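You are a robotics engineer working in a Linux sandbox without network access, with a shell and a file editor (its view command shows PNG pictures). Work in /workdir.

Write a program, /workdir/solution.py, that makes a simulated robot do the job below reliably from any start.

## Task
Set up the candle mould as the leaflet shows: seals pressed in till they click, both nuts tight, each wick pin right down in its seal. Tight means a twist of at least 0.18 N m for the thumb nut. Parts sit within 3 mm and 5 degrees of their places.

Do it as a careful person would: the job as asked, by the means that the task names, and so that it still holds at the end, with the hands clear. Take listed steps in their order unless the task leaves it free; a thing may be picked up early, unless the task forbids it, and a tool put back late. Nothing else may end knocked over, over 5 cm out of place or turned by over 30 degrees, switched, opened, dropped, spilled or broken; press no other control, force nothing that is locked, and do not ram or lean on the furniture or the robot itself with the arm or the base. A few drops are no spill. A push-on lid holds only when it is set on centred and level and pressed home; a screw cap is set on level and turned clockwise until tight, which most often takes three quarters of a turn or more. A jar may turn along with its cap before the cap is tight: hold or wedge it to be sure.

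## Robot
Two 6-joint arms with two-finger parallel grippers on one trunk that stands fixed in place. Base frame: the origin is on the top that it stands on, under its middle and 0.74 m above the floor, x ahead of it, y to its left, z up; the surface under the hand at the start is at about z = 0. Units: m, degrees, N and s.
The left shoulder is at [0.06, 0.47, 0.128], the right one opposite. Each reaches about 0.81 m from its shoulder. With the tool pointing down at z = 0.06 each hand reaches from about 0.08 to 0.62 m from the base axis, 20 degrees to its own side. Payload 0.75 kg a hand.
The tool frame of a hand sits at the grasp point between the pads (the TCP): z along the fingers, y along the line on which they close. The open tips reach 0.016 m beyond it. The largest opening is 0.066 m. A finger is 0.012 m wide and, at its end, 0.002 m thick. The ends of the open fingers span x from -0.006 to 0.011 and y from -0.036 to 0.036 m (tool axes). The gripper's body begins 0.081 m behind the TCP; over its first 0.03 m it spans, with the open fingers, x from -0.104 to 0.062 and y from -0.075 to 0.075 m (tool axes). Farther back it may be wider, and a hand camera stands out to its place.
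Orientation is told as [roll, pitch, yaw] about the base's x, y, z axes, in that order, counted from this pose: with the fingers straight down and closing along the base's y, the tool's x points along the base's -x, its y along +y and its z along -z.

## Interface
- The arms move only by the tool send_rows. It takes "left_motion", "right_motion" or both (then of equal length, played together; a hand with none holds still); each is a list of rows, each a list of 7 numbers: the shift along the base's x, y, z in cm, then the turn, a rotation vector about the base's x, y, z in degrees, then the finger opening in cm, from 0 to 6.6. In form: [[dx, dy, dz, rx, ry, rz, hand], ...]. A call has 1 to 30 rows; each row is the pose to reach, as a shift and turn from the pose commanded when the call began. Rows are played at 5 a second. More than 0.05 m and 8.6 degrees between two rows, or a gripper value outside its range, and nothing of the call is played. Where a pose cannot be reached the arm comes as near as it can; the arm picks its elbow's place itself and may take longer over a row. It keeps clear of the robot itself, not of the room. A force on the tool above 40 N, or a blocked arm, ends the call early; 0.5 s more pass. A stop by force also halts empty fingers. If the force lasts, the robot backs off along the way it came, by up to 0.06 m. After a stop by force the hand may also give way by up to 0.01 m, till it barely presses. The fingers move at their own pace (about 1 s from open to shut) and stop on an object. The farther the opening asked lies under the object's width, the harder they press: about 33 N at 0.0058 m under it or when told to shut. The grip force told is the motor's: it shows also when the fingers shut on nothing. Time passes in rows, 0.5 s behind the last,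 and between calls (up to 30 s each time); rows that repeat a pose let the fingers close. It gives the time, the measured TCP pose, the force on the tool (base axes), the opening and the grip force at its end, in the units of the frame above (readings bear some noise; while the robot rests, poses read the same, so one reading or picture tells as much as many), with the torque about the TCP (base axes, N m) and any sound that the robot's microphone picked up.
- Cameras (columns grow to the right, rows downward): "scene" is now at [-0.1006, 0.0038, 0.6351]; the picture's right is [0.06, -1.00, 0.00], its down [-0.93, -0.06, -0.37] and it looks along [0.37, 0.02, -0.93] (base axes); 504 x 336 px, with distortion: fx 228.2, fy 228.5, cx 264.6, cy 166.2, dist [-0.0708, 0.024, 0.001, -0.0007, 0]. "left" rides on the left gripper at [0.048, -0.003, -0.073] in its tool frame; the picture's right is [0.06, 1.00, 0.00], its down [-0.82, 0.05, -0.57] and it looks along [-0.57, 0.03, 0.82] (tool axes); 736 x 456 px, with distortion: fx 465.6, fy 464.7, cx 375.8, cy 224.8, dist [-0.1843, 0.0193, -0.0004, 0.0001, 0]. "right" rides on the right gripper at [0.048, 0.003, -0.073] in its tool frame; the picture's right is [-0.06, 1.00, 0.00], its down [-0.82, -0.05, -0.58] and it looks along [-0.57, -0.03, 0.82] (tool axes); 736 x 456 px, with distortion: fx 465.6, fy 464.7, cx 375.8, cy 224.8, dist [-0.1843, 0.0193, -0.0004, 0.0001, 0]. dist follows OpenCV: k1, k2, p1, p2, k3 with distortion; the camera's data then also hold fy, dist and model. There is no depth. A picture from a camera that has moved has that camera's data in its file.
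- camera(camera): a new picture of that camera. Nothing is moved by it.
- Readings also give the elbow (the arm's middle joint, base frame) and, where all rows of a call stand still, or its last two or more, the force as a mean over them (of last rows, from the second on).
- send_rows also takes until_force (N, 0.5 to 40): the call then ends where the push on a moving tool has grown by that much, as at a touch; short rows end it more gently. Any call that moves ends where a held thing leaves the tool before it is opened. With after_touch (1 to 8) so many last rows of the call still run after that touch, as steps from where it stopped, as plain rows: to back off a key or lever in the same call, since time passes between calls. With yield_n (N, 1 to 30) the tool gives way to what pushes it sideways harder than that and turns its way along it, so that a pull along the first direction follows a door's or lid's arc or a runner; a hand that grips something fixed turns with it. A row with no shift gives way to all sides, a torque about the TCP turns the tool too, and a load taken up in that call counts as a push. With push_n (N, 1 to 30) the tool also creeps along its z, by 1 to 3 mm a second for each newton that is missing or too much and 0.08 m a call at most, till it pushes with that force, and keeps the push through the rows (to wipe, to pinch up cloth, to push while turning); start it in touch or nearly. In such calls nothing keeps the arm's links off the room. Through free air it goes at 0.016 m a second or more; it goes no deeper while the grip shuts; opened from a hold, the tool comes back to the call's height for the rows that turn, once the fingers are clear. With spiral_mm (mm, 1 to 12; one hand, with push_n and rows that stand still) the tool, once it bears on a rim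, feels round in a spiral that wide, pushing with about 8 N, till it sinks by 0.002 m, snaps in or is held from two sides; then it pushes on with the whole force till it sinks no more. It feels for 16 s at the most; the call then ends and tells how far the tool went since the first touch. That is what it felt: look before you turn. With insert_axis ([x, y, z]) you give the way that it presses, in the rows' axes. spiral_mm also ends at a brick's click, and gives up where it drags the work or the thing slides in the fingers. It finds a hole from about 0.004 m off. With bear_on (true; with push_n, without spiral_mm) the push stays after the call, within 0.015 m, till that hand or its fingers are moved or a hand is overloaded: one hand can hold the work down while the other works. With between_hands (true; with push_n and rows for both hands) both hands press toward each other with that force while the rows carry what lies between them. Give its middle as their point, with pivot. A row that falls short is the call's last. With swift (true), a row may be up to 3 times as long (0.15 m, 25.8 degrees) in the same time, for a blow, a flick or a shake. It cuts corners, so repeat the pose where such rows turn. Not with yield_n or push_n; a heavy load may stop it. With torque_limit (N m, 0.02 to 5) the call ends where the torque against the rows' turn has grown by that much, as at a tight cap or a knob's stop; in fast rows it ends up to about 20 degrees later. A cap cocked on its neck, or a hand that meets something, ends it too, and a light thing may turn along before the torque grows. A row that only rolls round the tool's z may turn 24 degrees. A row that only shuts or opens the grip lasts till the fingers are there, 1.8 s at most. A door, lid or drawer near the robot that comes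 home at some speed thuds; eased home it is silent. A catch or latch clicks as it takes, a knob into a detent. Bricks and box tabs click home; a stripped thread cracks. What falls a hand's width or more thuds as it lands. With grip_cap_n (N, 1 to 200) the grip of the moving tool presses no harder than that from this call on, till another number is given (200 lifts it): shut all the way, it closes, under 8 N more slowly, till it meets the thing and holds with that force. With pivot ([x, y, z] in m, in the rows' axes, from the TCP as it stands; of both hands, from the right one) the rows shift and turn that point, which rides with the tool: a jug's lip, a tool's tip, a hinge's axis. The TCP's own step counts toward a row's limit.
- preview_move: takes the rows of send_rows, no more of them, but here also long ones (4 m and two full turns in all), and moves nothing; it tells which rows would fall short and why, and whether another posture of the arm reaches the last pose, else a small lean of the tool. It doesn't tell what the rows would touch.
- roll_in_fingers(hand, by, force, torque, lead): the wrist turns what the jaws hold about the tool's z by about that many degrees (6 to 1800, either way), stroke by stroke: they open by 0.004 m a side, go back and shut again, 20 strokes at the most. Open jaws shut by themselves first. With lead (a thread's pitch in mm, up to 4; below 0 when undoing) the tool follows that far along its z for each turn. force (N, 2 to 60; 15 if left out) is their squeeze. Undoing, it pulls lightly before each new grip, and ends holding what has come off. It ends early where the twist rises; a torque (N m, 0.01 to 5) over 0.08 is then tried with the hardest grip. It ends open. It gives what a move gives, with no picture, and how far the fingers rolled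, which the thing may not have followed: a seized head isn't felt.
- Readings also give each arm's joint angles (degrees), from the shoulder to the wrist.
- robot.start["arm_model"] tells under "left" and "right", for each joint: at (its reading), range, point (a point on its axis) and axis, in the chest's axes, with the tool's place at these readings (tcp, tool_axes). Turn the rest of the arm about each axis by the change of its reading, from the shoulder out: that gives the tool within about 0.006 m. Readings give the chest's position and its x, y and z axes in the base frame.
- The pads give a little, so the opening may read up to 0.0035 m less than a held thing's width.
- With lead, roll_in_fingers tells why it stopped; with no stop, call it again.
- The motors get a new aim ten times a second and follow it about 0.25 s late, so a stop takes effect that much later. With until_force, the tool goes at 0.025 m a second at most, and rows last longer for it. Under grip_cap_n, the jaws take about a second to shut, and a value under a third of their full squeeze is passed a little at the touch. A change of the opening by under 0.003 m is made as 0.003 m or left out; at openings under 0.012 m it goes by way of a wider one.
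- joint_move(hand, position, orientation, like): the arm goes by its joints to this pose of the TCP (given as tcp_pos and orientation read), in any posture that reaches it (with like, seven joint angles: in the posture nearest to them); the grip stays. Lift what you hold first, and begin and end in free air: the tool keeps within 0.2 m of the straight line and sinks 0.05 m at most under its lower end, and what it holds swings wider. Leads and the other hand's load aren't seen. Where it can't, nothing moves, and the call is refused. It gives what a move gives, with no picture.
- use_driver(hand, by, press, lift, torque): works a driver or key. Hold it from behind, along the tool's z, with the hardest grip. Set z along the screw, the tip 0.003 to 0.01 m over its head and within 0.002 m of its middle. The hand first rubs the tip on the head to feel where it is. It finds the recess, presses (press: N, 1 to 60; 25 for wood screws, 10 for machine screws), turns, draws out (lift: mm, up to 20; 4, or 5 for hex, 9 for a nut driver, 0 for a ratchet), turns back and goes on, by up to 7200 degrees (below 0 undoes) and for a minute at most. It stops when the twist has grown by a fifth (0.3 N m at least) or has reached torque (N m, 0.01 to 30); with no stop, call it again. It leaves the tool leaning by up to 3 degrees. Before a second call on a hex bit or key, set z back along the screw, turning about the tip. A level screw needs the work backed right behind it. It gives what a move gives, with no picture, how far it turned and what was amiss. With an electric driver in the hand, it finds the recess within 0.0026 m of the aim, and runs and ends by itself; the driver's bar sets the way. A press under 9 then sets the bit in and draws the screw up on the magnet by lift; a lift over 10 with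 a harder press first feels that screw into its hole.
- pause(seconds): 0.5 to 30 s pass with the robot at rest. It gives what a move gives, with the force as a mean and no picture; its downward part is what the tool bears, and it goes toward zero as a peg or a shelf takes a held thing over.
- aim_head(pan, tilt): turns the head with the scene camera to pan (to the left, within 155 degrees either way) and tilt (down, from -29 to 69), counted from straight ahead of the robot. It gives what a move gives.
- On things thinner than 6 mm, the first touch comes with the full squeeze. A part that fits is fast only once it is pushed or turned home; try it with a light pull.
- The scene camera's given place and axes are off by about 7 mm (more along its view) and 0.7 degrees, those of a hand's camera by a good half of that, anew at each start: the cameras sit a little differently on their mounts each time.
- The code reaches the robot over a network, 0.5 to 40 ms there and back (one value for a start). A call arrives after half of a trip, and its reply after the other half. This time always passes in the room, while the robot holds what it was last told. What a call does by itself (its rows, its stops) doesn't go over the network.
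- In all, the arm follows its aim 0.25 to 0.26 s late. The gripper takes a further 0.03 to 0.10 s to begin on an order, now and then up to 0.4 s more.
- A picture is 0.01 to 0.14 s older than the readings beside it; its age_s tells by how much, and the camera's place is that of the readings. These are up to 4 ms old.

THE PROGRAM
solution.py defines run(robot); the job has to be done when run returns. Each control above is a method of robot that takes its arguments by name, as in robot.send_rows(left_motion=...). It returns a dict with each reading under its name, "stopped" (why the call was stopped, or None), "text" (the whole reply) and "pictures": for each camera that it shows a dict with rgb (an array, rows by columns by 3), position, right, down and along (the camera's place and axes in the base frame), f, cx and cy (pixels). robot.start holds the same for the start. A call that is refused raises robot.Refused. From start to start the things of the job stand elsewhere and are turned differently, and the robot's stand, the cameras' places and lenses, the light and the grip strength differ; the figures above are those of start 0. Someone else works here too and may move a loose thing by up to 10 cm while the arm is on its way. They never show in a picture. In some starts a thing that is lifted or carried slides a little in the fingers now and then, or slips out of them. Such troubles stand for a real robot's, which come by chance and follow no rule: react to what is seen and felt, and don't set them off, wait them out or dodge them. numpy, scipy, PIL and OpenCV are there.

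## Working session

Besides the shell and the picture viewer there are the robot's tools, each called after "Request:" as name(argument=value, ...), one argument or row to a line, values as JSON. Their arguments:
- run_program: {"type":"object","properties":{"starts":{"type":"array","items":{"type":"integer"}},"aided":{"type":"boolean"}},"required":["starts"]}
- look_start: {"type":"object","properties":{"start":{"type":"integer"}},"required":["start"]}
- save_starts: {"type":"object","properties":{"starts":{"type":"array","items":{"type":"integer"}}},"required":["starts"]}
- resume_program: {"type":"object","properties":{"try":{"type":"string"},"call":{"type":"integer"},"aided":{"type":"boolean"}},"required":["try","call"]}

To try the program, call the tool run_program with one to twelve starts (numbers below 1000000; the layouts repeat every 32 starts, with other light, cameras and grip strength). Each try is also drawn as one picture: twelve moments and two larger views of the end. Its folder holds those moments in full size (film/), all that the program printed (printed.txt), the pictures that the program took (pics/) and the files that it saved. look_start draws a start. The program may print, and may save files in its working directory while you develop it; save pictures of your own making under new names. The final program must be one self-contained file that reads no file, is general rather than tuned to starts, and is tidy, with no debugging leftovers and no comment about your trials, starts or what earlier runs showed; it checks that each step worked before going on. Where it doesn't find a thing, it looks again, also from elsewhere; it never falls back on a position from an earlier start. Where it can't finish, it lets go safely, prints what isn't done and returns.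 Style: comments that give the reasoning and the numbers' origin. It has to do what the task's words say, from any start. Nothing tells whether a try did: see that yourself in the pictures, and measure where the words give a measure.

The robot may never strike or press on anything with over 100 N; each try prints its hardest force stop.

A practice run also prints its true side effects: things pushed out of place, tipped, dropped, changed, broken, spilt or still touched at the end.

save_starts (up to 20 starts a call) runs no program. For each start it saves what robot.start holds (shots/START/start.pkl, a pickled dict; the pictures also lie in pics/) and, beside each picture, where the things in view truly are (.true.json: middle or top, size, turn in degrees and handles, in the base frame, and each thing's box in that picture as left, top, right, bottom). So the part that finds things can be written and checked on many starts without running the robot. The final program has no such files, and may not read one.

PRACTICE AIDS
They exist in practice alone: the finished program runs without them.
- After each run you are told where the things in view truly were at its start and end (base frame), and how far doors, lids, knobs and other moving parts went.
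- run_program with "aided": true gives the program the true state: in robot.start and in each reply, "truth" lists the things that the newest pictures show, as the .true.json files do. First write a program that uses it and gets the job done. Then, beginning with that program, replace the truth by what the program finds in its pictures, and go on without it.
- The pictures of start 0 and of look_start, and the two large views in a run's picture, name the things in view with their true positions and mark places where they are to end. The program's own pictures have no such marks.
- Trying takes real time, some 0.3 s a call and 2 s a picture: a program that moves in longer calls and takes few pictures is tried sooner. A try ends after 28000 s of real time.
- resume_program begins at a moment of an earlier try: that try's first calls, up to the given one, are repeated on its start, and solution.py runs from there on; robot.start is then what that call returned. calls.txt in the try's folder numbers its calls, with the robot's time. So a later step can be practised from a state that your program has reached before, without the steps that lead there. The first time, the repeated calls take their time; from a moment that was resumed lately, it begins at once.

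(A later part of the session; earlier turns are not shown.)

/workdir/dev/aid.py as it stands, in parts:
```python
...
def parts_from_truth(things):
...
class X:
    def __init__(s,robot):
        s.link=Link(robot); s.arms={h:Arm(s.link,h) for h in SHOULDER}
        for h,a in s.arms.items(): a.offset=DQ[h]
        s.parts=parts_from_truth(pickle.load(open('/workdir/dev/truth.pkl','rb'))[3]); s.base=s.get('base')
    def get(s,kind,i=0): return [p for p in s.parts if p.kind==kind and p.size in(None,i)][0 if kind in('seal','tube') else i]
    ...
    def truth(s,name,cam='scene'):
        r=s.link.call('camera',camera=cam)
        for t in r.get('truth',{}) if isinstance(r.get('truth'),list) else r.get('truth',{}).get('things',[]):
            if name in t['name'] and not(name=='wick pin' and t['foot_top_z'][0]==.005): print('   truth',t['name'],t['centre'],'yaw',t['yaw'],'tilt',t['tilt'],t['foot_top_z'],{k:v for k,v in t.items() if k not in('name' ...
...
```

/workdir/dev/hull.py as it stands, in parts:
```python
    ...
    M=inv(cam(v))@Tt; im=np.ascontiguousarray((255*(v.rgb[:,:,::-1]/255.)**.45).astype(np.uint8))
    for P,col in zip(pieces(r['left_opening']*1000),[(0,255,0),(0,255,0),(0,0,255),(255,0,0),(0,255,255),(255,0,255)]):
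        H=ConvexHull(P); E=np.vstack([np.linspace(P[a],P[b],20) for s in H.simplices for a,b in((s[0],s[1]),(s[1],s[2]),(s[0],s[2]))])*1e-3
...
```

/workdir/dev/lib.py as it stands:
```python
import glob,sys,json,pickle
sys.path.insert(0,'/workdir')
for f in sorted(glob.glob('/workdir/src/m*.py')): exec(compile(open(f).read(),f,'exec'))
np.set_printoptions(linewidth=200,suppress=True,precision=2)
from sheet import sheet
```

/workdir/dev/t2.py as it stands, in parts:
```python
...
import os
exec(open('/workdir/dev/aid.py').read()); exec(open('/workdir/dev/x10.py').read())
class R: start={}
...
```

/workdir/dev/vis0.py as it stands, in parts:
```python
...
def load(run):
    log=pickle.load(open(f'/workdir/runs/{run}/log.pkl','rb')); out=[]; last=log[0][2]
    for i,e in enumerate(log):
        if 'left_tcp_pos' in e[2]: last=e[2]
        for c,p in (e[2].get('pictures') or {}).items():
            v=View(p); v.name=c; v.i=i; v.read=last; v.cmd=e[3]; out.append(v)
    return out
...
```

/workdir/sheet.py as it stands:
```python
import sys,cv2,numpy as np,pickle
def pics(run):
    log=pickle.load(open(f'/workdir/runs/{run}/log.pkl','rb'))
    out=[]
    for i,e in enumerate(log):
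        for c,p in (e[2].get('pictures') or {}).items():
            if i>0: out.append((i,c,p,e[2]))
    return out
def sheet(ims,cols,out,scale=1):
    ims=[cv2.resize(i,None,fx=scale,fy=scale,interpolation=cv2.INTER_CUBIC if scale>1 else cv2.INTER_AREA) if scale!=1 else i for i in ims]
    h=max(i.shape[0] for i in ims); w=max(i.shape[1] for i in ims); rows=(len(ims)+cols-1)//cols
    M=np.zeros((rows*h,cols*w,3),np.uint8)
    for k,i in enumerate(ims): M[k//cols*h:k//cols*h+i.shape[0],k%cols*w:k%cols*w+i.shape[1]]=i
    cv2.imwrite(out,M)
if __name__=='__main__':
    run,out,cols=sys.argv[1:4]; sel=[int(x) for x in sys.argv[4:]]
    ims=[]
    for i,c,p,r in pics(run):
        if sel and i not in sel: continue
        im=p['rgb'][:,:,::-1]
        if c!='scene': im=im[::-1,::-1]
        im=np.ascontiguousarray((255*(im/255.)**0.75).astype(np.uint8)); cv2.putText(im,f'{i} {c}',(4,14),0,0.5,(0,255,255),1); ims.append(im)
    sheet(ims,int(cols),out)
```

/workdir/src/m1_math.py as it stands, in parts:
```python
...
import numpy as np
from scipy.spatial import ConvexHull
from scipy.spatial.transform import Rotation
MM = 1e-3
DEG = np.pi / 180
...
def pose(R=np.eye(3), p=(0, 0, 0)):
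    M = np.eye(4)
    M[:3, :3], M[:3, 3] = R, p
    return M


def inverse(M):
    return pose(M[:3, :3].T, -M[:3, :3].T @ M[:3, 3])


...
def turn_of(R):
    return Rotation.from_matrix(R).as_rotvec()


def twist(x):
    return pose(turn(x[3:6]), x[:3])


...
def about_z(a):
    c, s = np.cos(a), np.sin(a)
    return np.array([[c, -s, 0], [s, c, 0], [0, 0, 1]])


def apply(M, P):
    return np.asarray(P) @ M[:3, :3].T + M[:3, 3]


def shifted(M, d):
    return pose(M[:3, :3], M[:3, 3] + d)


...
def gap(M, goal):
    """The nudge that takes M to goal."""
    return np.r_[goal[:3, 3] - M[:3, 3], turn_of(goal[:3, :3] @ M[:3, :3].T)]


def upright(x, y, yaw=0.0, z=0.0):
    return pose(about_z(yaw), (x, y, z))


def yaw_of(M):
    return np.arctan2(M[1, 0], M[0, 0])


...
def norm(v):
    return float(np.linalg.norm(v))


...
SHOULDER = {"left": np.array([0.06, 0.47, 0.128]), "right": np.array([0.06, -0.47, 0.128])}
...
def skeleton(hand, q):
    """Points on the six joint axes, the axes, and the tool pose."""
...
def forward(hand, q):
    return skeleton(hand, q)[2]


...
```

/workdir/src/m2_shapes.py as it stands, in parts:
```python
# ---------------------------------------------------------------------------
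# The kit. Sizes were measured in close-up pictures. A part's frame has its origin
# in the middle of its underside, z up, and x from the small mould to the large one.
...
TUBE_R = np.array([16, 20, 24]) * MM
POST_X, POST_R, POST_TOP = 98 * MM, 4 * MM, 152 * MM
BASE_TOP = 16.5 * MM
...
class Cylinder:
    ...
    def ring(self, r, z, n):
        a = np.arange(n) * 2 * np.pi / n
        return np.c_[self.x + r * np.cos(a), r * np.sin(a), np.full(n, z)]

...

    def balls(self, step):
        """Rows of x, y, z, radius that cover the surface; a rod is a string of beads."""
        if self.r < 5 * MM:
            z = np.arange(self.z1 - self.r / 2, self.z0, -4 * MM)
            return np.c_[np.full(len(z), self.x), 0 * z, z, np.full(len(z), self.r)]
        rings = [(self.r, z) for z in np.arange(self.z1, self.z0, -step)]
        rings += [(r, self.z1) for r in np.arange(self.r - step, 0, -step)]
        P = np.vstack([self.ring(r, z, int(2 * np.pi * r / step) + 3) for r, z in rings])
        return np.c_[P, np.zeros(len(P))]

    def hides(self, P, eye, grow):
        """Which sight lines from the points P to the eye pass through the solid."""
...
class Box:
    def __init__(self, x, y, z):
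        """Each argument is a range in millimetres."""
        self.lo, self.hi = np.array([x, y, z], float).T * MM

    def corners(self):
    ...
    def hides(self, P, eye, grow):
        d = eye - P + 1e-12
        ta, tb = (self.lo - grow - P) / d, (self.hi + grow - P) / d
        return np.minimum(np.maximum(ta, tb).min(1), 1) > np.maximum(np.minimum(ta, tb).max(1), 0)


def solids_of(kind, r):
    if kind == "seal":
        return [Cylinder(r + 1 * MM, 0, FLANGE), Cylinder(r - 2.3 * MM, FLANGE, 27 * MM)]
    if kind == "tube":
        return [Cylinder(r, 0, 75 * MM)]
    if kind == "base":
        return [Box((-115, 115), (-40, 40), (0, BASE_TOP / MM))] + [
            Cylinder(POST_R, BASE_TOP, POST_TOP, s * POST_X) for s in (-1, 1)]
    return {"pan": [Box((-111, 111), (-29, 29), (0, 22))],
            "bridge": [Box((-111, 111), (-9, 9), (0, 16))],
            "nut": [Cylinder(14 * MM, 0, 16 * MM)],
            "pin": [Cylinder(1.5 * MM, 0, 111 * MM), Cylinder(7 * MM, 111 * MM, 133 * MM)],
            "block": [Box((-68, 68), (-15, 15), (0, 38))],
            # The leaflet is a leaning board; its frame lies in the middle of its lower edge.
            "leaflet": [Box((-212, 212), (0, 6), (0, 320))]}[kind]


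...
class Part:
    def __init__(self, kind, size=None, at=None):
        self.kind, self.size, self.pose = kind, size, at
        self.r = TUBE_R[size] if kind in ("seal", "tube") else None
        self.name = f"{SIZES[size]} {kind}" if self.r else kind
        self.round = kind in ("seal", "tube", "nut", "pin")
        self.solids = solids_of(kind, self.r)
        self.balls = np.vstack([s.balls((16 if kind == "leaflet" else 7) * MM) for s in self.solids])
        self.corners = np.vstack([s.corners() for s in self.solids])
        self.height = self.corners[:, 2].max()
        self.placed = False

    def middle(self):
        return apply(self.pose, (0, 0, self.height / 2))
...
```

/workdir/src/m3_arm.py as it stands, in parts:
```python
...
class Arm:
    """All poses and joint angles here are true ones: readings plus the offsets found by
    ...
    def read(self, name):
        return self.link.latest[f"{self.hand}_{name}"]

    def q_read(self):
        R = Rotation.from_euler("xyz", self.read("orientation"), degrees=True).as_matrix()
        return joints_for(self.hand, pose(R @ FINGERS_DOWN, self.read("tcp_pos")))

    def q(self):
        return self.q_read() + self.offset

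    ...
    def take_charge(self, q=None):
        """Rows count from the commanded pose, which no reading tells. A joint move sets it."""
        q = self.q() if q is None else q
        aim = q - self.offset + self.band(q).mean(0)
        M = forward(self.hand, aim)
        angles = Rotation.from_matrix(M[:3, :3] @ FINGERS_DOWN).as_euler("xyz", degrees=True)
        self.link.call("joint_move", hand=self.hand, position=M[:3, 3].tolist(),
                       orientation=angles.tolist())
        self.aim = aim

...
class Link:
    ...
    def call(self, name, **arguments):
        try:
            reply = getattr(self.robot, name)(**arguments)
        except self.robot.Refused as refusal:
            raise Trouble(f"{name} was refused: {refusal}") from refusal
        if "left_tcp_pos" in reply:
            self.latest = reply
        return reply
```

View /workdir/v/a.png

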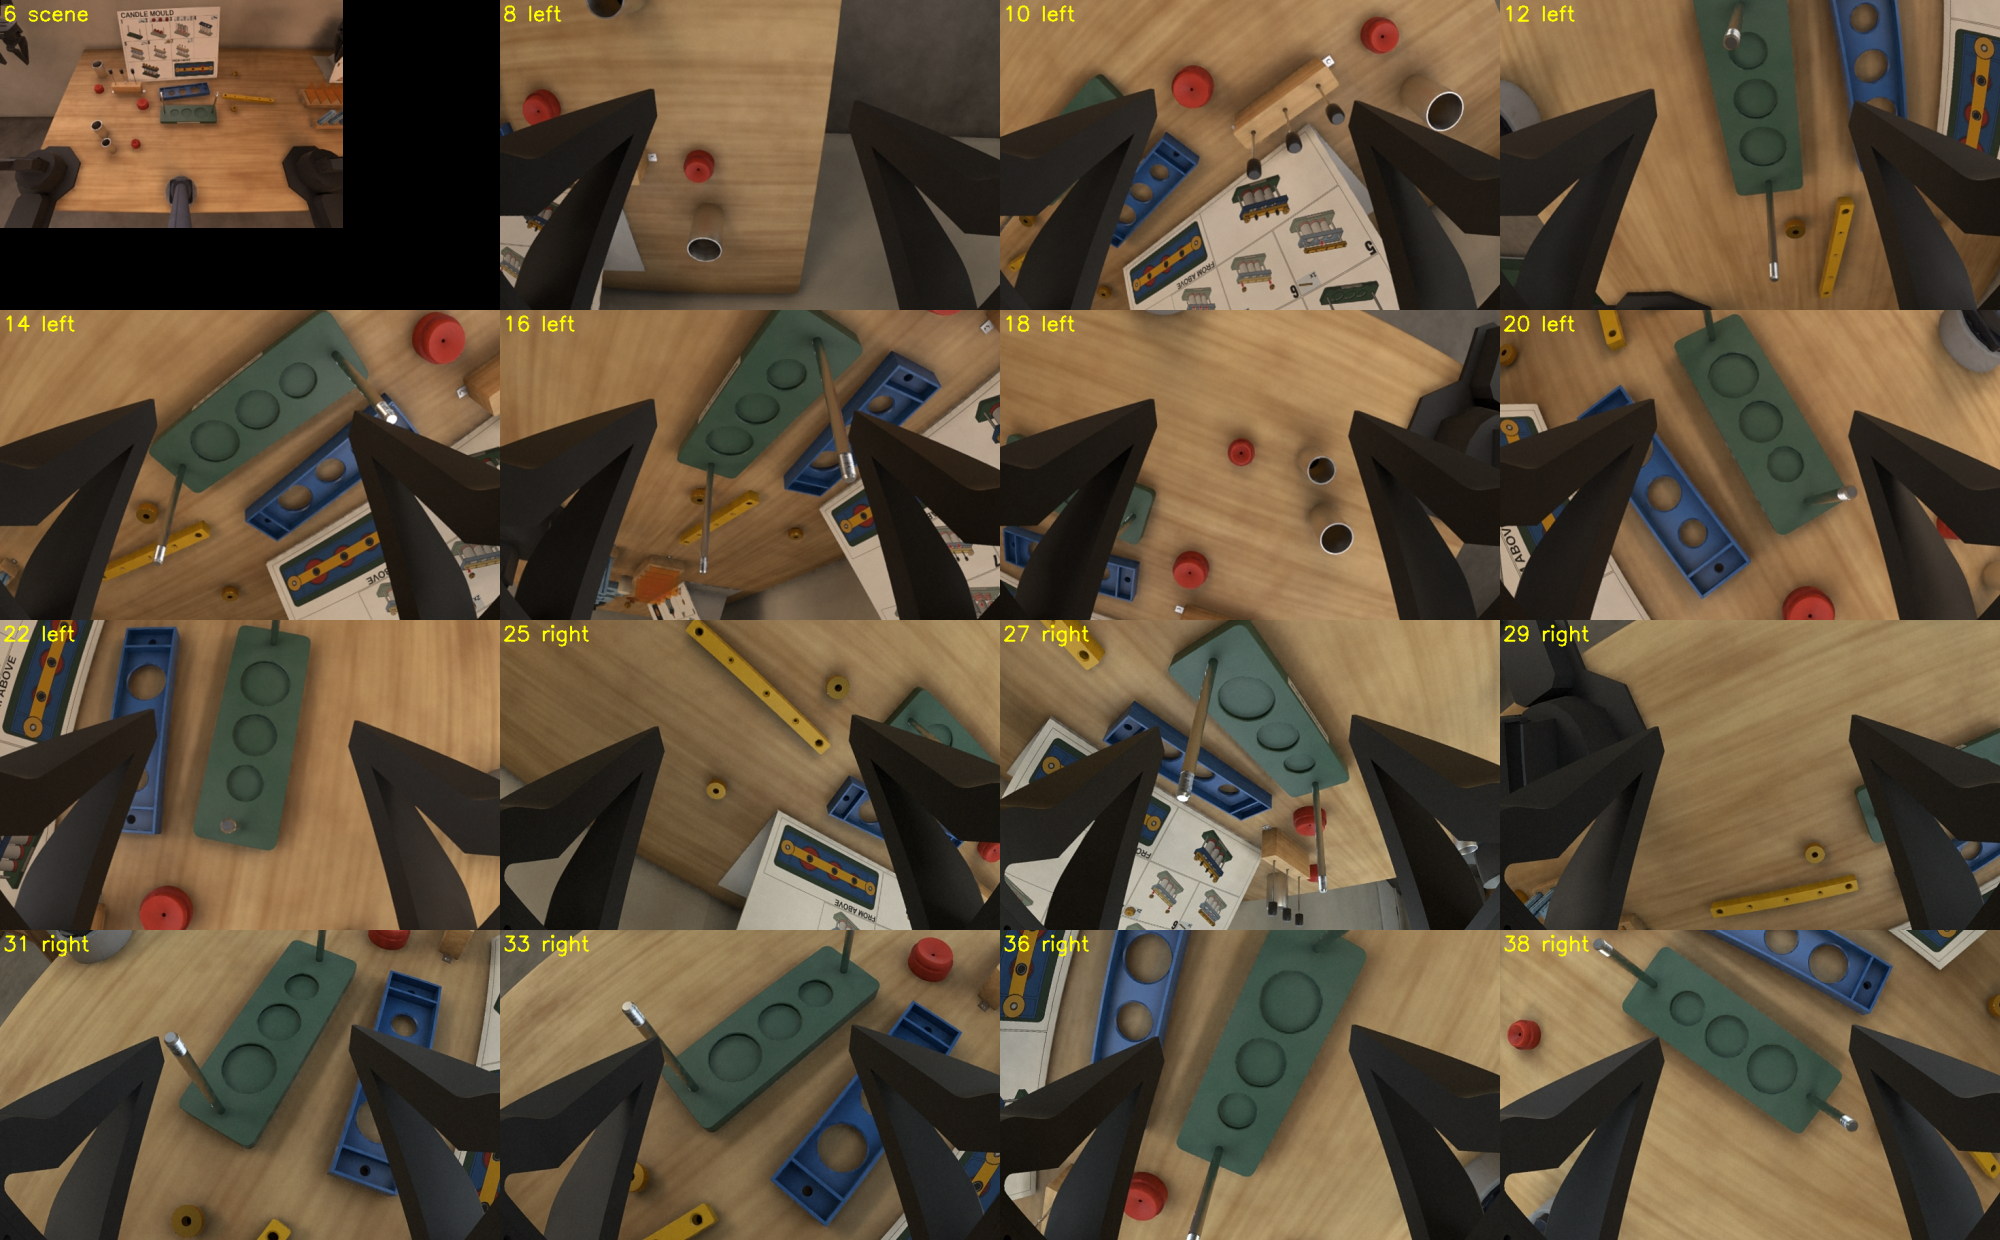

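```bash
cd /workdir && python3 - <<'E'
s=open('src/m2_shapes.py').read()
s=s.replace('''    def balls(self, step):
        """Rows of x, y, z, radius''','''    def loop(self):
        """Points round the side, seen from above, and their outward normals."""
        P = self.ring(self.r, 0, int(self.r / (0.5 * MM)) + 8)
        return P, (P - (self.x, 0, 0)) / self.r

    def balls(self, step):
        """Rows of x, y, z, radius''')
s=s.replace('''    def __init__(self, x, y, z):
        """Each argument is a range in millimetres."""
        self.lo, self.hi = np.array([x, y, z], float).T * MM
''','''    def __init__(self, x, y, z, corner=1.5):
        """Ranges in millimetres, and how far the upright edges are rounded."""
        self.lo, self.hi = np.array([x, y, z], float).T * MM
        self.z0, self.z1, self.corner = self.lo[2], self.hi[2], corner * MM

    def loop(self):
        P, out = [], []
        for along, across in ((0, 1), (1, 0)):
            a, b = self.lo[along] + self.corner, self.hi[along] - self.corner
            t = np.linspace(a, b, min(int((b - a) / (3 * MM)) + 3, 36))
            for level, sign in ((self.lo[across], -1), (self.hi[across], 1)):
                P.append(np.outer(t, np.eye(3)[along]) + level * np.eye(3)[across])
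                out.append(np.tile(sign * np.eye(3)[across], (len(t), 1)))
        return np.vstack(P), np.vstack(out)
''')
s=s.replace("Box((-115, 115), (-40, 40), (0, BASE_TOP / MM))]","Box((-115, 115), (-40, 40), (0, BASE_TOP / MM), 8)]")
open('src/m2_shapes.py','w').write(s)
E
cat > src/m5_see.py <<'E'
# ---------------------------------------------------------------------------
# Pictures
# ---------------------------------------------------------------------------

def ramp(x, a, b):
    return np.clip((x - a) / (b - a), 0, 1)


def colour_cues(image):
    """Maps from 0 to 255 of how red, green, ... each pixel is. Hues are log ratios of the
    channels, which shading leaves alone, and the wooden top sets the white balance."""
    red, green, blue = cv2.split(np.log(image + 5))
    warm, cool = red - green, blue - green
    wood = ((warm > 0.1) & (warm < 0.6) & (cool < -0.25) & (cool > -0.9) & (green > 4))[::4, ::4]
    if wood.mean() > 0.1:
        warm += 0.26 - np.median(warm[::4, ::4][wood])
        cool -= 0.39 + np.median(cool[::4, ::4][wood])
    cues = {"red": ramp(warm, 0.45, 0.75),
            "green": ramp(warm, 0.08, -0.06) * ramp(cool, 0.25, 0.12),
            "blue": ramp(cool - warm, 0.1, 0.45),
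            "yellow": ramp(cool, -0.58, -0.85) * ramp(warm, 0.75, 0.55),
            "white": ramp(cool, -0.32, -0.2) * ramp(warm, -0.05, 0.03) * ramp(green, 4, 4.4),
            "dark": ramp((red + green + blue) / 3, 5.6, 1.6)}
    return {name: np.uint8(cue * 255) for name, cue in cues.items()}


class View:
    """A picture with the camera's pose; `depth` tells where the robot itself is in the way."""

    def __init__(self, picture, at):
        self.pose, self.rgb, self.dist = at, picture["rgb"], picture["dist"]
        self.focal = np.array([picture["f"], picture["fy"]])
        self.centre = np.array([picture["cx"], picture["cy"]])
        self.size = np.array(self.rgb.shape[1::-1])
        self.depth = np.full(self.rgb.shape[:2], 255, np.uint8)       # centimetres
        self.cues = colour_cues(self.smooth())
        self.cues["any"] = np.uint8(self.smooth())

    def smooth(self):
        return cv2.GaussianBlur(np.float32(self.rgb), (0, 0), 0.8)

    def depths(self, P):
        return (P - self.pose[:3, 3]) @ self.pose[:3, 2]

    def project(self, P):
        L = apply(inverse(self.pose), P)
        z = np.maximum(L[..., 2], 1e-4)
        x, y = L[..., 0] / z, L[..., 1] / z
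        k1, k2, p1, p2, _ = self.dist
        r = np.minimum(x * x + y * y, 2)          # the lens model holds no farther out
        g = 1 + k1 * r + k2 * r * r
        return np.stack([x * g + 2 * p1 * x * y + p2 * (r + 2 * x * x),
                         y * g + 2 * p2 * x * y + p1 * (r + 2 * y * y)], -1) * self.focal + self.centre

    @staticmethod
    def sample(image, uv, how=cv2.INTER_LINEAR):
        """uv has the shape (rows, columns, 2)."""
        return np.float32(cv2.remap(image, np.float32(uv), None, how, borderMode=cv2.BORDER_REPLICATE))

    def block(self, polygon, depth=0.0, grow=0):
        layer = np.full_like(self.depth, 255)
        corners, level = np.int32(np.clip(polygon, -9000, 9000)), int(depth * 100)
        cv2.fillPoly(layer, [corners], level)
        cv2.polylines(layer, [corners], True, level, 2 * grow + 1)
        np.minimum(self.depth, layer, out=self.depth)

    def block_balls(self, balls):
        depths = self.depths(balls[:, :3])
        for k in np.argsort(-depths):
            uv = self.project(balls[k, :3])
            if depths[k] > 0.05 and np.abs(uv - self.centre).max() < 600:
                radius = int(self.focal[0] * balls[k, 3] / depths[k]) + 1
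                cv2.circle(self.depth, np.int32(uv).tolist(), radius, int(depths[k] * 100), -1)

    def shows(self, P, others=(), grow=1.5 * MM):
        """Which points are in the picture and hidden neither by the robot nor by other parts."""
        uv, z = self.project(P), self.depths(P)
        seen = (z > 0.03) & ((uv > 4) & (uv < self.size - 5)).all(1)
        column, row = np.int32(uv[seen]).T
        seen[seen] = self.depth[row, column] > 100 * z[seen]
        for part in others:
            back = inverse(part.pose)
            for solid in part.solids:
                seen[seen] = ~solid.hides(apply(back, P[seen]), apply(back, self.pose[:3, 3]), grow)
        return seen

    def contrast(self, cue, inner, outer):
        """From 0 to 1: how much stronger the cue is at the inner pixels than at the outer."""
        a, b = self.sample(self.cues[cue], inner), self.sample(self.cues[cue], outer)
        if cue == "any":
            return np.minimum(10 * np.abs(a - b).sum(-1) / ((a + b).sum(-1) + 30), 1)
        return np.clip((a - b) / (25 if cue == "dark" else 180), 0, 1)


# ---------------------------------------------------------------------------
# The edges by which a part is known. An edge is a cue and an array of rows: a point, the
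# edge's direction there, and a point on the side where the cue is strong.
# ---------------------------------------------------------------------------

UP = np.array([0, 0, 1.0])


def edge_rows(P, direction, inner):
    return np.hstack(np.broadcast_arrays(P, direction, inner))


def circle(r, z, x=0.0, outside=False):
    P, out = Cylinder(r, z, z, x).loop()
    return edge_rows(P + z * UP, np.cross(UP, out), P + z * UP + out * (MM if outside else -MM))


def flanks(rod, eye):
    """The two straight sides of a cylinder's outline."""
    d = eye[:2] - (rod.x, 0)
    half = np.arccos(min(rod.r / norm(d), 1))
    z = np.linspace(rod.z0 + MM, rod.z1 - MM, min(int((rod.z1 - rod.z0) / (2.5 * MM)), 16))
    axis = np.outer(z, UP) + (rod.x, 0, 0)
    return np.vstack([edge_rows(axis + about_z(np.arctan2(d[1], d[0]) + a)[:, 0] * rod.r, UP, axis)
                      for a in (half, -half)])


def outline(solid, eye):
    """Where a solid's silhouette runs: between a face that is seen and one that is not."""
    P, out = solid.loop()
    facing = ((eye - P) * out).sum(1) > 0
    inner = P.mean(0) + UP * (solid.z0 + solid.z1) / 2
    rows = [edge_rows(P + z * UP, np.cross(UP, out), inner)[facing != seen]
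            for z, seen in ((solid.z1, eye[2] > solid.z1), (solid.z0, eye[2] < solid.z0))]
    return np.vstack(rows + ([flanks(solid, eye)] if isinstance(solid, Cylinder) else []))


def clear_of(rows, solids, eye, beyond=0.0, grow=0.5 * MM):
    """The rows whose sight lines, drawn on `beyond` the edge, meet none of the solids."""
    for solid in solids:
        rows = rows[~solid.hides(rows[:, :3] + beyond * (rows[:, :3] - eye), eye, grow)]
    return rows


D = dict(bx=115, by=40, bz=16.5, s0=17.8, s1=21.8, s2=25.8, fr=1, fz=15, pr=-2.3, pz=27, hz=20, hr=1.75,
         tr=0, ti=-2, tz=75, px=111, py=29, pz2=22, ph=-3, phz=0.5, gx=111, gy=9, gz=16, gh=1.85, ghz=13,
         gp=4.5, gpz=14, nr=14, nz=16, nh=4.25, ir=7, i0=113, i1=133, x0=-56, x1=-7, x2=50)


def edges_of(part, eye):
    """The edges that an eye, given in the part's frame, sees of it."""
    d = {k: v * MM for k, v in D.items()}
    X = [d["x0"], d["x1"], d["x2"]]
    if part.kind == "base":
        slab, *posts = part.solids
        slab = Box((-D["bx"], D["bx"]), (-D["by"], D["by"]), (0, D["bz"]), 8)
        sockets = np.vstack([circle(d[f"s{k}"], d["bz"], X[k]) for k in range(3)])
        return [("green", clear_of(outline(slab, eye), posts, eye, 1, 1.5 * MM)),
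                ("shade", clear_of(sockets, posts, eye, 0, 1.5 * MM)),
                ("any", np.vstack([flanks(Cylinder(POST_R, 0.03, 0.149, post.x), eye) for post in posts]))]
    if part.kind == "seal":
        flange, plug = Cylinder(part.r + d["fr"], 0, d["fz"]), Cylinder(part.r + d["pr"], d["fz"], d["pz"])
        return [("red", np.vstack([clear_of(outline(flange, eye), [plug], eye, 1),
                                   clear_of(outline(plug, eye), [flange], eye, 1)])),
                ("dark", clear_of(circle(d["hr"], d["hz"]), [Box((-99, 99), (-99, 99), (-9, -8))], eye))]
    if part.kind == "tube":
        return [("dark", circle(part.r + d["ti"], d["tz"])), ("any", circle(part.r + d["tr"], d["tz"]))]
    if part.kind == "pan":
        walls = [Box((-111, 111), y, (0, 22)) for y in ((-29, -26), (26, 29))]
        walls += [Box(x, (-29, 29), (0, 22)) for x in ((-111, -84), (84, 111))]
        holes = np.vstack([circle(r + d["ph"], d["phz"], x, outside=True) for r, x in zip(TUBE_R, X)])
        box = Box((-D["px"], D["px"]), (-D["py"], D["py"]), (0, D["pz2"]))
        return [("blue", outline(box, eye)), ("blue", clear_of(holes, walls, eye))]
    if part.kind == "bridge":
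        box = Box((-D["gx"], D["gx"]), (-D["gy"], D["gy"]), (0, D["gz"]))
        return [("yellow", outline(box, eye)), ("dark", np.vstack([circle(d["gh"], d["ghz"], x) for x in X])),
                ("dark", np.vstack([circle(d["gp"], d["gpz"], x) for x in (-POST_X, POST_X)]))]
    if part.kind == "nut":
        return [("yellow", outline(Cylinder(d["nr"], 0, d["nz"]), eye)), ("dark", circle(d["nh"], d["nz"]))]
    if part.kind == "pin":
        return [("dark", outline(Cylinder(d["ir"], d["i0"], d["i1"]), eye))]
    board = part.solids[0]
    t = np.linspace(0, 1, 24)[:, None]
    corners = np.array([(board.lo[0], 0, 0.15), (board.lo[0], 0, 0), (board.hi[0], 0, 0), (board.hi[0], 0, 0.15)])
    return [("white", np.vstack([edge_rows(a + t * (b - a), b - a, (0, 0, 0.1)) for a, b in zip(corners, corners[1:])]))]


def carried(rows, M):
    return np.hstack([apply(M, rows[:, :3]), rows[:, 3:6] @ M[:3, :3].T, apply(M, rows[:, 6:])])


def edges_in(view, parts, others):
    """The edges of some parts that the view shows, in the base frame."""
    found = []
    for part in parts:
        rest = [p for p in others if p is not part]
        for cue, rows in edges_of(part, apply(inverse(part.pose), view.pose[:3, 3])):
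            rows = carried(rows, part.pose @ np.diag([1, part.squash, 1, 1]))
            rows = rows[view.shows(rows[:, :3], rest)]
            if len(rows):
                found.append((cue, rows))
    return found


# ---------------------------------------------------------------------------
# Fitting edges to a picture
# ---------------------------------------------------------------------------

class Fit:
    """Moves edges as one body till they lie on the picture's. The motion is a twist in `frame`:
    first searched for over +-spread, then refined under a prior of +-sigma. Afterwards `motion`
    is that motion in the base frame, `support` the share of the edges that the picture bears
    out (`supports` edge by edge) and `information` the inverse covariance of the twist."""

    def __init__(self, view, edges, frame, sigma, spread, refine=True):
        self.view, self.frame, self.count = view, frame, sum(len(rows) for _, rows in edges)
        self.x, self.support, self.information = np.zeros(6), 0.0, np.zeros((6, 6))
        self.supports = []
        if self.count >= 8:
            self.rows = carried(np.vstack([rows for _, rows in edges]), inverse(frame))
            ends = np.cumsum([0] + [len(rows) for _, rows in edges])
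            self.groups = [(cue, slice(a, b)) for (cue, _), a, b in zip(edges, ends, ends[1:])]
            self.search(np.array(spread, float))
            if refine:
                self.refine(np.array(sigma))
            uv, normal, _ = self.lay()
            borne = self.contrast(uv[:, None], normal[:, None], 1.8)[:, 0]
            self.support, self.supports = borne.mean(), [borne[rows].mean() for _, rows in self.groups]
        self.motion = frame @ twist(self.x) @ inverse(frame)

    def lay(self):
        """The edge points' pixels, their outward normals, and pixel motion per unit of twist."""
        at = lambda P, x: self.view.project(apply(self.frame @ twist(x), P))
        P = self.rows[:, :3]
        uv = at(P, self.x)
        along = at(P + 1e-5 * self.rows[:, 3:6], self.x) - uv
        normal = along[:, ::-1] * (1, -1) / (np.linalg.norm(along, axis=1, keepdims=True) + 1e-15)
        inward = at(P + 0.01 * (self.rows[:, 6:] - P), self.x) - uv
        normal *= np.where((normal * inward).sum(1) > 0, -1, 1)[:, None]
        return uv, normal, np.stack([at(P, self.x + d) - uv for d in 1e-6 * np.eye(6)], -1) / 1e-6

    def contrast(self, uv, normal, width):
        return np.vstack([self.view.contrast(cue, uv[rows] - width * normal[rows], uv[rows] + width * normal[rows])
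                          for cue, rows in self.groups])

    def search(self, spread):
        """Tries a grid of twists, as fine as 1500 tries allow, then finer ones round the best."""
        while spread.any():
            uv, normal, J = self.lay()
            pixels = spread * np.sqrt((J ** 2).sum(1).mean(0))
            width = 1.5
            while np.prod(2 * np.ceil(pixels / width) + 1) > 1500:
                width *= 1.2
            steps = np.ceil(pixels / width).astype(int)
            grid = np.array(list(itertools.product(*[np.arange(-n, n + 1) / max(n, 1) for n in steps])))
            score = self.contrast(uv[:, None] + (J @ (grid * spread).T).transpose(0, 2, 1), normal[:, None], width).mean(0)
            self.x = self.x + spread * grid[np.argmax(score - 0.01 * (grid ** 2).sum(1))]
            spread = np.minimum(1.5 * spread / np.maximum(steps, 1), 0.7 * spread) * (width > 2)

    def refine(self, sigma):
        """Each point looks along its normal for the steepest change of colour with the right cue."""
        image = self.view.smooth()
        for reach in (4, 3, 2, 2):
            uv, normal, J = self.lay()
            J = (J * normal[:, :, None]).sum(1)
            t = np.arange(-reach - 1, reach + 1.1, 0.5)
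            line = uv[:, None] + t[:, None] * normal[:, None]
            profile = sum(self.view.sample(image, line + k * normal[:, None, ::-1] * (1, -1)) for k in (-1, 0, 1)) / 3
            slope = np.linalg.norm(profile[:, 2:] - profile[:, :-2], axis=2)
            before, peak, after = slope[:, :-2], slope[:, 1:-1], slope[:, 2:]
            cue = 0.1 + 0.9 * self.contrast(line[:, 2:-2], normal[:, None], 1.8)
            merit = ((peak >= before) & (peak > after)) * np.sqrt(peak) * cue * np.exp(-(t[2:-2] / reach) ** 2)
            best = np.arange(len(uv)), merit.argmax(1)
            a, b, c = before[best], peak[best], after[best]
            offset = t[2:-2][best[1]] + np.clip(0.25 * (a - c) / (a - 2 * b + c - 1e-6), -0.5, 0.5)
            trust = (merit[best] > 0) * np.minimum(b / 5, 1) * np.sqrt(cue[best])
            step = np.zeros(6)
            for _ in range(4):
                w = trust / (1 + ((offset - J @ step) / (0.3 * reach)) ** 2)      # per square pixel
                self.information = J.T @ (J * w[:, None])
                step = np.linalg.solve(self.information + np.diag(sigma ** -2.0),
                                       J.T @ (w * offset) - self.x / sigma ** 2)
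            self.x = self.x + step
            self.found, self.normal, self.w, self.left = uv + offset[:, None] * normal, normal, w, offset - J @ step  # DEV
E
python3 - <<'E'
s=open('/workdir/src/m5_see.py').read()
s=s.replace('''        a, b = self.sample(self.cues[cue], inner), self.sample(self.cues[cue], outer)
''','''        image = self.cues["dark" if cue == "shade" else cue]
        a, b = self.sample(image, inner), self.sample(image, outer)
''').replace('''(25 if cue == "dark" else 180)''','''{"dark": 25, "shade": 8}.get(cue, 180)''')
open('/workdir/src/m5_see.py','w').write(s)
s=open('/workdir/src/m2_shapes.py').read()
s=s.replace("        self.placed = False\n","        self.placed = False\n        self.squash = 1.0\n")
open('/workdir/src/m2_shapes.py','w').write(s)
E
cat > src/m6_eyes.py <<'E'
# ---------------------------------------------------------------------------
# Cameras and calibration
# ---------------------------------------------------------------------------

# The hand cameras' usual places on the tool, averaged over many start readings.
MOUNT = {"left": twist(np.array([0.0478, -0.0028, -0.0733, -0.4902, -0.4614, 1.4596])),
         "right": twist(np.array([0.0476, 0.0029, -0.0722, -0.4691, -0.4979, 1.5744]))}
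MOUNT_SIGMA = np.array([2.5 * MM, 2.5 * MM, 4.5 * MM] + [0.3 * DEG] * 3)
# Corners of the +y finger as its own camera sees them (tool frame, y from the pad): from the
# root along the inner edge, across the tip and back along the outer edge.
FINGER_CORNERS = MM * np.array([(-21.64, 5.47, -37.68), (-1.68, -0.02, 17.87), (6.13, -0.03, 17.75),
                                (9.34, 5.08, 11.65), (18.81, 24.86, -35.08)])


def finger_corners(opening):
    return [(FINGER_CORNERS + (0, opening / 2, 0)) * (1, side, 1) for side in (1, -1)]


def finger_edges(opening):
    rows = []
    for c in finger_corners(opening):
        for a, b, t in ((c[1], c[0], np.linspace(0.06, 0.98, 24)), (c[1], c[2], np.linspace(0.15, 0.85, 8)),
                        (c[3], c[4], np.linspace(0.06, 0.98, 24))):
            rows.append(edge_rows(a + t[:, None] * (b - a), b - a, c.mean(0)))
    return np.vstack(rows)


def hide_fingers(view, tool, opening):
    for c, side in zip(finger_corners(opening), (1, -1)):
        uv = view.project(apply(tool, c))
        # Behind the outer edge the finger's carriage runs on to the picture's border.
        view.block(np.vstack([uv[:-1], uv[-1] + (0, -12), uv[-1] + (900 * side, -100), (uv[0, 0] + 900 * side, 2000),
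                              uv[0] + 5 * (uv[0] - uv[1])]), grow=5)


def arm_balls(hand, q):
    """The arm and its gripper as overlapping balls."""
    points, _, tool = skeleton(hand, q)
    chain = [(points[0] * (1, 1, 0.1), 0.1), (points[0], 0.06), (points[2], 0.06), (points[4], 0.045),
             (apply(tool, (-0.015, 0, -0.1)), 0.095), (tool[:3, 3], 0.04)]
    return np.vstack([np.linspace(np.r_[a, r], np.r_[b, s], 10) for (a, r), (b, s) in zip(chain, chain[1:])])


POLE = np.linspace((-0.01, 0, 0.01, 0.04), (-0.09, 0, 0.55, 0.025), 25)


class Sighting:
    """The base as fitted in one picture of a hand camera."""

    def __init__(self, arm, q_read, in_camera, information):
        self.arm, self.q_read, self.in_camera = arm, q_read, in_camera
        # What the model of the arm leaves unexplained is about 0.3 mm and 0.06 degrees.
        covariance = np.linalg.inv(information + np.eye(6)) + np.diag([0.3 * MM] * 3 + [0.06 * DEG] * 3) ** 2
        self.whiten = np.linalg.cholesky(np.linalg.inv(covariance)).T


def untwist(M):
    return np.r_[M[:3, 3], turn_of(M[:3, :3])]


def calibrate(arms, sightings, base):
    """The hands lie off their readings as if each joint had a fixed offset. Finds these offsets,
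    the cameras' mounts and the base's pose, so that all sightings show the base in one place.
    Returns that pose and each sighting's misfit in standard deviations."""
    offset_sigma = np.array([1, 0.5, 0.5, 2.5, 1, 3.5]) * DEG
    base_sigma = np.array([0.01, 0.01, 0.2 * MM, 0.03 * DEG, 0.03 * DEG, 3 * DEG])
    level = upright(*base[:2, 3], yaw_of(base))
    slots = {arm: slice(6 + 12 * k, 18 + 12 * k) for k, arm in enumerate(arms)}

    def misfits(x):
        rows = []
        for s in sightings:
            offset, mount = x[slots[s.arm]].reshape(2, 6)
            seen = forward(s.arm.hand, s.q_read + offset) @ MOUNT[s.arm.hand] @ twist(mount) @ s.in_camera
            rows.append(s.whiten @ untwist(inverse(level @ twist(x[:6])) @ seen))
        return np.array(rows)

    def residuals(x):
        rows = [x[:6] / base_sigma]
        for arm in arms:
            offset, mount = x[slots[arm]].reshape(2, 6)
            rows += [offset / offset_sigma, arm.mount_whiten @ (mount - arm.mount_by_fingers)]
        r = misfits(x)
        return np.concatenate(rows + list(r / (1 + (r * r).mean(1, keepdims=True) / 4) ** 0.25))

    x = np.concatenate([np.zeros(6)] + [np.r_[a.offset, untwist(inverse(MOUNT[a.hand]) @ a.mount)] for a in arms])
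    x = least_squares(residuals, x, x_scale=1e-3, max_nfev=25).x
    for arm in arms:
        arm.offset, arm.mount = x[slots[arm]][:6], MOUNT[arm.hand] @ twist(x[slots[arm]][6:])
    return level @ twist(x[:6]), np.sqrt((misfits(x) ** 2).mean(1))


def fit_mount(arm, pictures):
    """Places a hand camera by the open fingers in its pictures."""
    tries = []
    for picture, opening in pictures:
        view = View(picture, MOUNT[arm.hand])
        rows = finger_edges(opening)
        tries.append(Fit(view, [("dark", rows[view.shows(rows[:, :3])])], view.pose, MOUNT_SIGMA,
                         (8 * MM, 8 * MM, 14 * MM, 0, 0, 0)))
    best = max(tries, key=lambda fit: fit.support)
    good = best.support > 0.5
    # The fingers moving one way in the camera's frame is the camera moving the other.
    arm.mount_by_fingers = untwist(inverse(twist(best.x))) * good
    arm.mount_whiten = np.linalg.cholesky(best.information * good + np.diag(MOUNT_SIGMA ** -2)).T
    arm.mount = MOUNT[arm.hand] @ twist(arm.mount_by_fingers)
    return best
E
sed -i 's/^from scipy.spatial import ConvexHull/from scipy.optimize import least_squares\nfrom scipy.spatial import ConvexHull/' src/m1_math.py
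cat > dev/off.py <<'E'
from lib import *
import time
exec(open('/workdir/dev/aid.py').read())
TRUTH=pickle.load(open('/workdir/dev/truth.pkl','rb'))
class L: pass
def shots(run):
    """(index, camera, picture, readings, truth)"""
    log=pickle.load(open(f'/workdir/runs/{run}/log.pkl','rb')); out=[]; last=log[0][2]
    for i,e in enumerate(log):
        if 'left_tcp_pos' in e[2]: last=e[2]
        for c,p in (e[2].get('pictures') or {}).items(): out.append((i,c,p,last,e[2].get('truth')))
    return out
def mkarms():
    l=L(); A={h:Arm(l,h) for h in SHOULDER}
    for a in A.values(): a.mount=MOUNT[a.hand]; a.mount_by_fingers=np.zeros(6); a.mount_whiten=np.diag(1/MOUNT_SIGMA)
    return l,A
def mkview(l,A,c,p,r):
    l.latest=r
    if c=='scene':
        U,_,V=np.linalg.svd(np.array([p['right'],p['down'],p['along']]).T); v=View(p,pose(U@V,p['position']))
    else: v=View(p,A[c].tool()@A[c].mount)
    v.block_balls(np.vstack([POLE]+[arm_balls(h,a.q())[:10 if h==c else None] for h,a in A.items()]))
    if c!='scene': hide_fingers(v,A[c].tool(),A[c].read('opening'))
    v.name=c; return v
def draw(v,fits,scale=1,mask=True,text=''):
    im=(255*(v.rgb[:,:,::-1]/255.)**0.75).astype(np.uint8)
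    if mask: im[v.depth<255]=(im[v.depth<255]*.6+np.array([80,0,0])).astype(np.uint8)
    im=cv2.resize(im,None,fx=scale,fy=scale,interpolation=cv2.INTER_CUBIC)
    for f in fits:
        if f.count<8: continue
        uv=f.lay()[0]; w=getattr(f,'w',np.ones(len(uv)))
        for p,k in zip(uv,w):
            if abs(p).max()<3000: cv2.circle(im,tuple(int(x*16) for x in (p+.5)*scale-.5),14,(0,255,0) if k>.3 else (255,0,255),-1,cv2.LINE_AA,4)
    cv2.putText(im,text,(4,20),0,.6,(0,255,255),2); return im
def offline_calibrate(run,layout,show=None,last=999):
    S=shots(run); l,A=mkarms(); parts=parts_from_truth(TRUTH[layout]); base=[p for p in parts if p.kind=='base'][0]; true=base.pose.copy(); base.pose=shifted(true,(.005,-.004,0))
    for h,a in A.items():
        f=fit_mount(a,[(p,r[h+'_opening']) for i,c,p,r,_ in S if c==h and r[h+'_opening']>.06][:3])
        if show is not None: print(h,'fingers %.2f'%f.support,a.mount_by_fingers*[1e3,1e3,1e3,57,57,57])
    sights=[]
    for i,c,p,r,_ in S:
        if c=='scene' or i==0 or i>last: continue
        v=mkview(l,A,c,p,r); a=A[c]
        if v.shows(apply(base.pose,base.solids[0].loop()[0])).mean()<.55: continue
        n=sum(s.arm is a for s in sights); b=Part('base',at=base.pose)
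        for spread in ([(.04,.04,0,0,0,12*DEG),(.006,.006,.012,0,0,2*DEG)] if n<2 else [(.015,.015,0,0,0,3*DEG)])+[(0,)*6]*2:
            f=Fit(v,edges_in(v,[b],[]),b.pose,[.02]*3+[5*DEG]*3,spread); b.pose=f.motion@b.pose
        if show is not None: show.append(draw(v,[f],text='%d %s %.2f'%(i,c,f.support)))
        s=Sighting(a,a.q_read(),inverse(v.pose)@b.pose,f.information); s.fit=f; s.shot=(c,p,r); sights.append(s); base.pose,mis=calibrate(list(A.values()),sights,base.pose)
    return S,l,A,parts,base,true,sights,mis
E
cat > dev/t3.py <<'E'
from off import *
for s in (0,1,4,7,8,12,14,20,25,30):
    t=time.time(); show=[] if s==12 else None
    S,l,A,parts,base,true,sights,mis=offline_calibrate(f'020_start{s}',s,show)
    print(s,'base err',gap(true,base.pose)*[1e3,1e3,1e3,57,57,57],'mis',mis.round(1),'sup',np.array([x.fit.support for x in sights]).round(1),'%.1fs'%(time.time()-t))
    print('    ',*[(a.offset/DEG).round(1) for a in A.values()],*[((untwist(inverse(MOUNT[a.hand])@a.mount)-a.mount_by_fingers)*[1e3,1e3,1e3,57,57,57]).round(1) for a in A.values()])
    if show: sheet(show[:9],3,'/workdir/v/a.png',.9)
E
cd dev && python3 t3.py
```

```text
0 base err [ 1.48 -2.17  0.02  0.01  0.02 -0.87] mis [0.8 0.9 0.5 6.2 0.6 0.5 0.8 1.7 4.5 1.1 1.2 2. ] sup [1.  0.9 0.9 1.  1.  1.  0.9 0.8 1.  1.  1.  0.9] 18.5s
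     [-1.   0.2 -0.1  0.9 -2.2 -0.9] [-0.5  0.5 -0.1 -1.5  2.1  1.9] [ 0.2 -0.2 -0.  -0.1 -0.1 -0. ] [-0.1 -0.1 -0.  -0.1  0.1  0. ]
1 base err [5.62 2.34 0.06 0.01 0.03 0.54] mis [0.8 0.9 0.9 0.7 1.4 1.6 1.2 1.6 1.5 1.7] sup [1.  0.9 0.9 1.  1.  0.8 0.8 0.9 1.  1. ] 13.9s
     [-0.   0.2 -0.1  1.4 -0.5  0.3] [ 0.6  0.4  0.1 -0.9 -2.8 -0.3] [ 0.3 -0.1 -0.  -0.1 -0.1 -0. ] [-0.  -0.  -0.1 -0.   0.   0. ]
4 base err [-5.49  0.86  0.05 -0.02 -0.02  0.36] mis [0.9 0.7 1.3 1.3 0.5 1.6 2.2 1.2 1.9 1. ] sup [1.  0.9 0.9 1.  1.  0.8 0.9 1.  1.  1. ] 14.7s
     [-0.3 -0.1  0.5  1.6  1.2 -1.9] [ 2.5  0.2 -0.2 -5.  -0.3 -1.7] [ 0.2 -0.1 -0.  -0.1 -0.1 -0. ] [-0.7 -0.2 -0.1 -0.1  0.4  0. ]
7 base err [ 2.61  4.13  0.12 -0.02  0.    0.32] mis [1.1 1.3 1.4 1.  0.9 1.4 1.6 0.5 1.  0.5 1.3] sup [1.  1.  0.9 1.  1.  1.  0.8 0.9 0.8 1.  1. ] 16.4s
     [ 0.1  0.3 -0.1  1.9  0.6  3.1] [ 0.   0.2 -0.5  1.1 -1.1  2.9] [-0.1 -0.1 -0.  -0.1  0.   0. ] [-0.2 -0.4  0.  -0.3  0.1  0. ]
8 base err [-0.26 -1.55  0.19  0.02 -0.03  0.14] mis [12.   1.   2.8  1.1  1.1  3.   1.1  1.2  1.   1.5] sup [0.9 0.9 0.8 1.  1.  0.8 0.8 0.9 1.  1. ] 17.0s
     [ 3.1 -0.2 -0.  -7.2  1.8  1.8] [-0.   0.1  0.1 -0.8  0.6 -1.3] [ 0.  -0.2  0.  -0.1 -0.  -0. ] [-0.1 -0.3 -0.  -0.3  0.   0. ]
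left fingers 0.96 [ 0.09 -0.01 -4.    0.41  0.25  0.03]
right fingers 0.99 [ 0.29 -1.6  -9.14  0.04 -0.14  0.22]
12 base err [-4.28 -1.21  0.1  -0.01  0.02 -0.4 ] mis [ 0.9  0.5  1.   0.9  1.4 13.6 17.6  2.   1.9  0.5] sup [1.  0.9 0.8 1.  1.  0.7 0.7 0.9 1.  1. ] 16.6s
     [-0.6  0.   0.3  0.8  0.1  1.7] [ 0.7  0.5 -0.1 -3.5  2.   1.6] [ 0.2 -0.  -0.  -0.  -0.1 -0. ] [-0.6 -0.3 -0.  -0.2  0.4 -0. ]
14 base err [ 3.41  0.37  0.08 -0.03 -0.04 -1.24] mis [0.6 1.3 1.2 1.4 0.9 1.8 1.5 1.3 1.4 1.1] sup [1.  0.9 1.  0.9 1.  0.8 0.8 1.  1.  1. ] 13.0s
     [-1.3  0.4 -0.1  2.7 -1.6  1.9] [-1.6 -0.1 -0.3  2.8  1.6 -4.2] [-0.4 -0.1 -0.1 -0.1  0.2  0. ] [-0.2 -0.  -0.  -0.   0.1  0. ]
20 base err [ 2.17  0.84  0.12 -0.02  0.   -0.54] mis [5.  0.7 1.1 1.4 1.4 1.5 0.8 1.3 1.8 1. ] sup [0.9 0.9 0.9 1.  1.  0.8 0.8 0.9 1.  1. ] 14.5s
     [-1.4  0.6 -0.   3.5 -1.6  0.3] [-0.3 -0.1  0.2  0.4 -0.4 -1.7] [ 0.1 -0.2 -0.  -0.2 -0.1 -0. ] [-0.3 -0.1 -0.1 -0.1  0.2  0. ]
25 base err [ 4.83  1.1   0.07 -0.   -0.04 -0.19] mis [0.6 0.9 2.3 0.7 1.5 0.7 1.5 0.5 1.5 0.7 1.9] sup [1.  1.  0.9 1.  1.  1.  0.8 0.9 0.8 1.  0.9] 14.2s
     [ 0.8 -0.3  0.5 -1.2 -1.2  2.9] [-1.1 -0.1  0.1  2.5 -0.7  0.4] [-0.  -0.2 -0.  -0.2  0.   0. ] [-0.  -0.4 -0.  -0.3  0.   0. ]
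30 base err [ 4.24  1.42  0.08 -0.   -0.03 -0.05] mis [ 0.9  0.8  1.1  0.9  1.6 13.6  1.1  1.   1.5  1.4] sup [1.  0.9 0.8 1.  1.  0.7 0.8 0.9 1.  1. ] 16.9s
     [ 0.4 -0.   0.2 -0.3 -0.6  1.9] [-1.5  0.1 -0.6  3.4  0.6 -1.4] [ 0.  -0.3  0.  -0.2 -0.  -0. ] [ 0.1 -0.3 -0.  -0.3 -0.1 -0. ]
```

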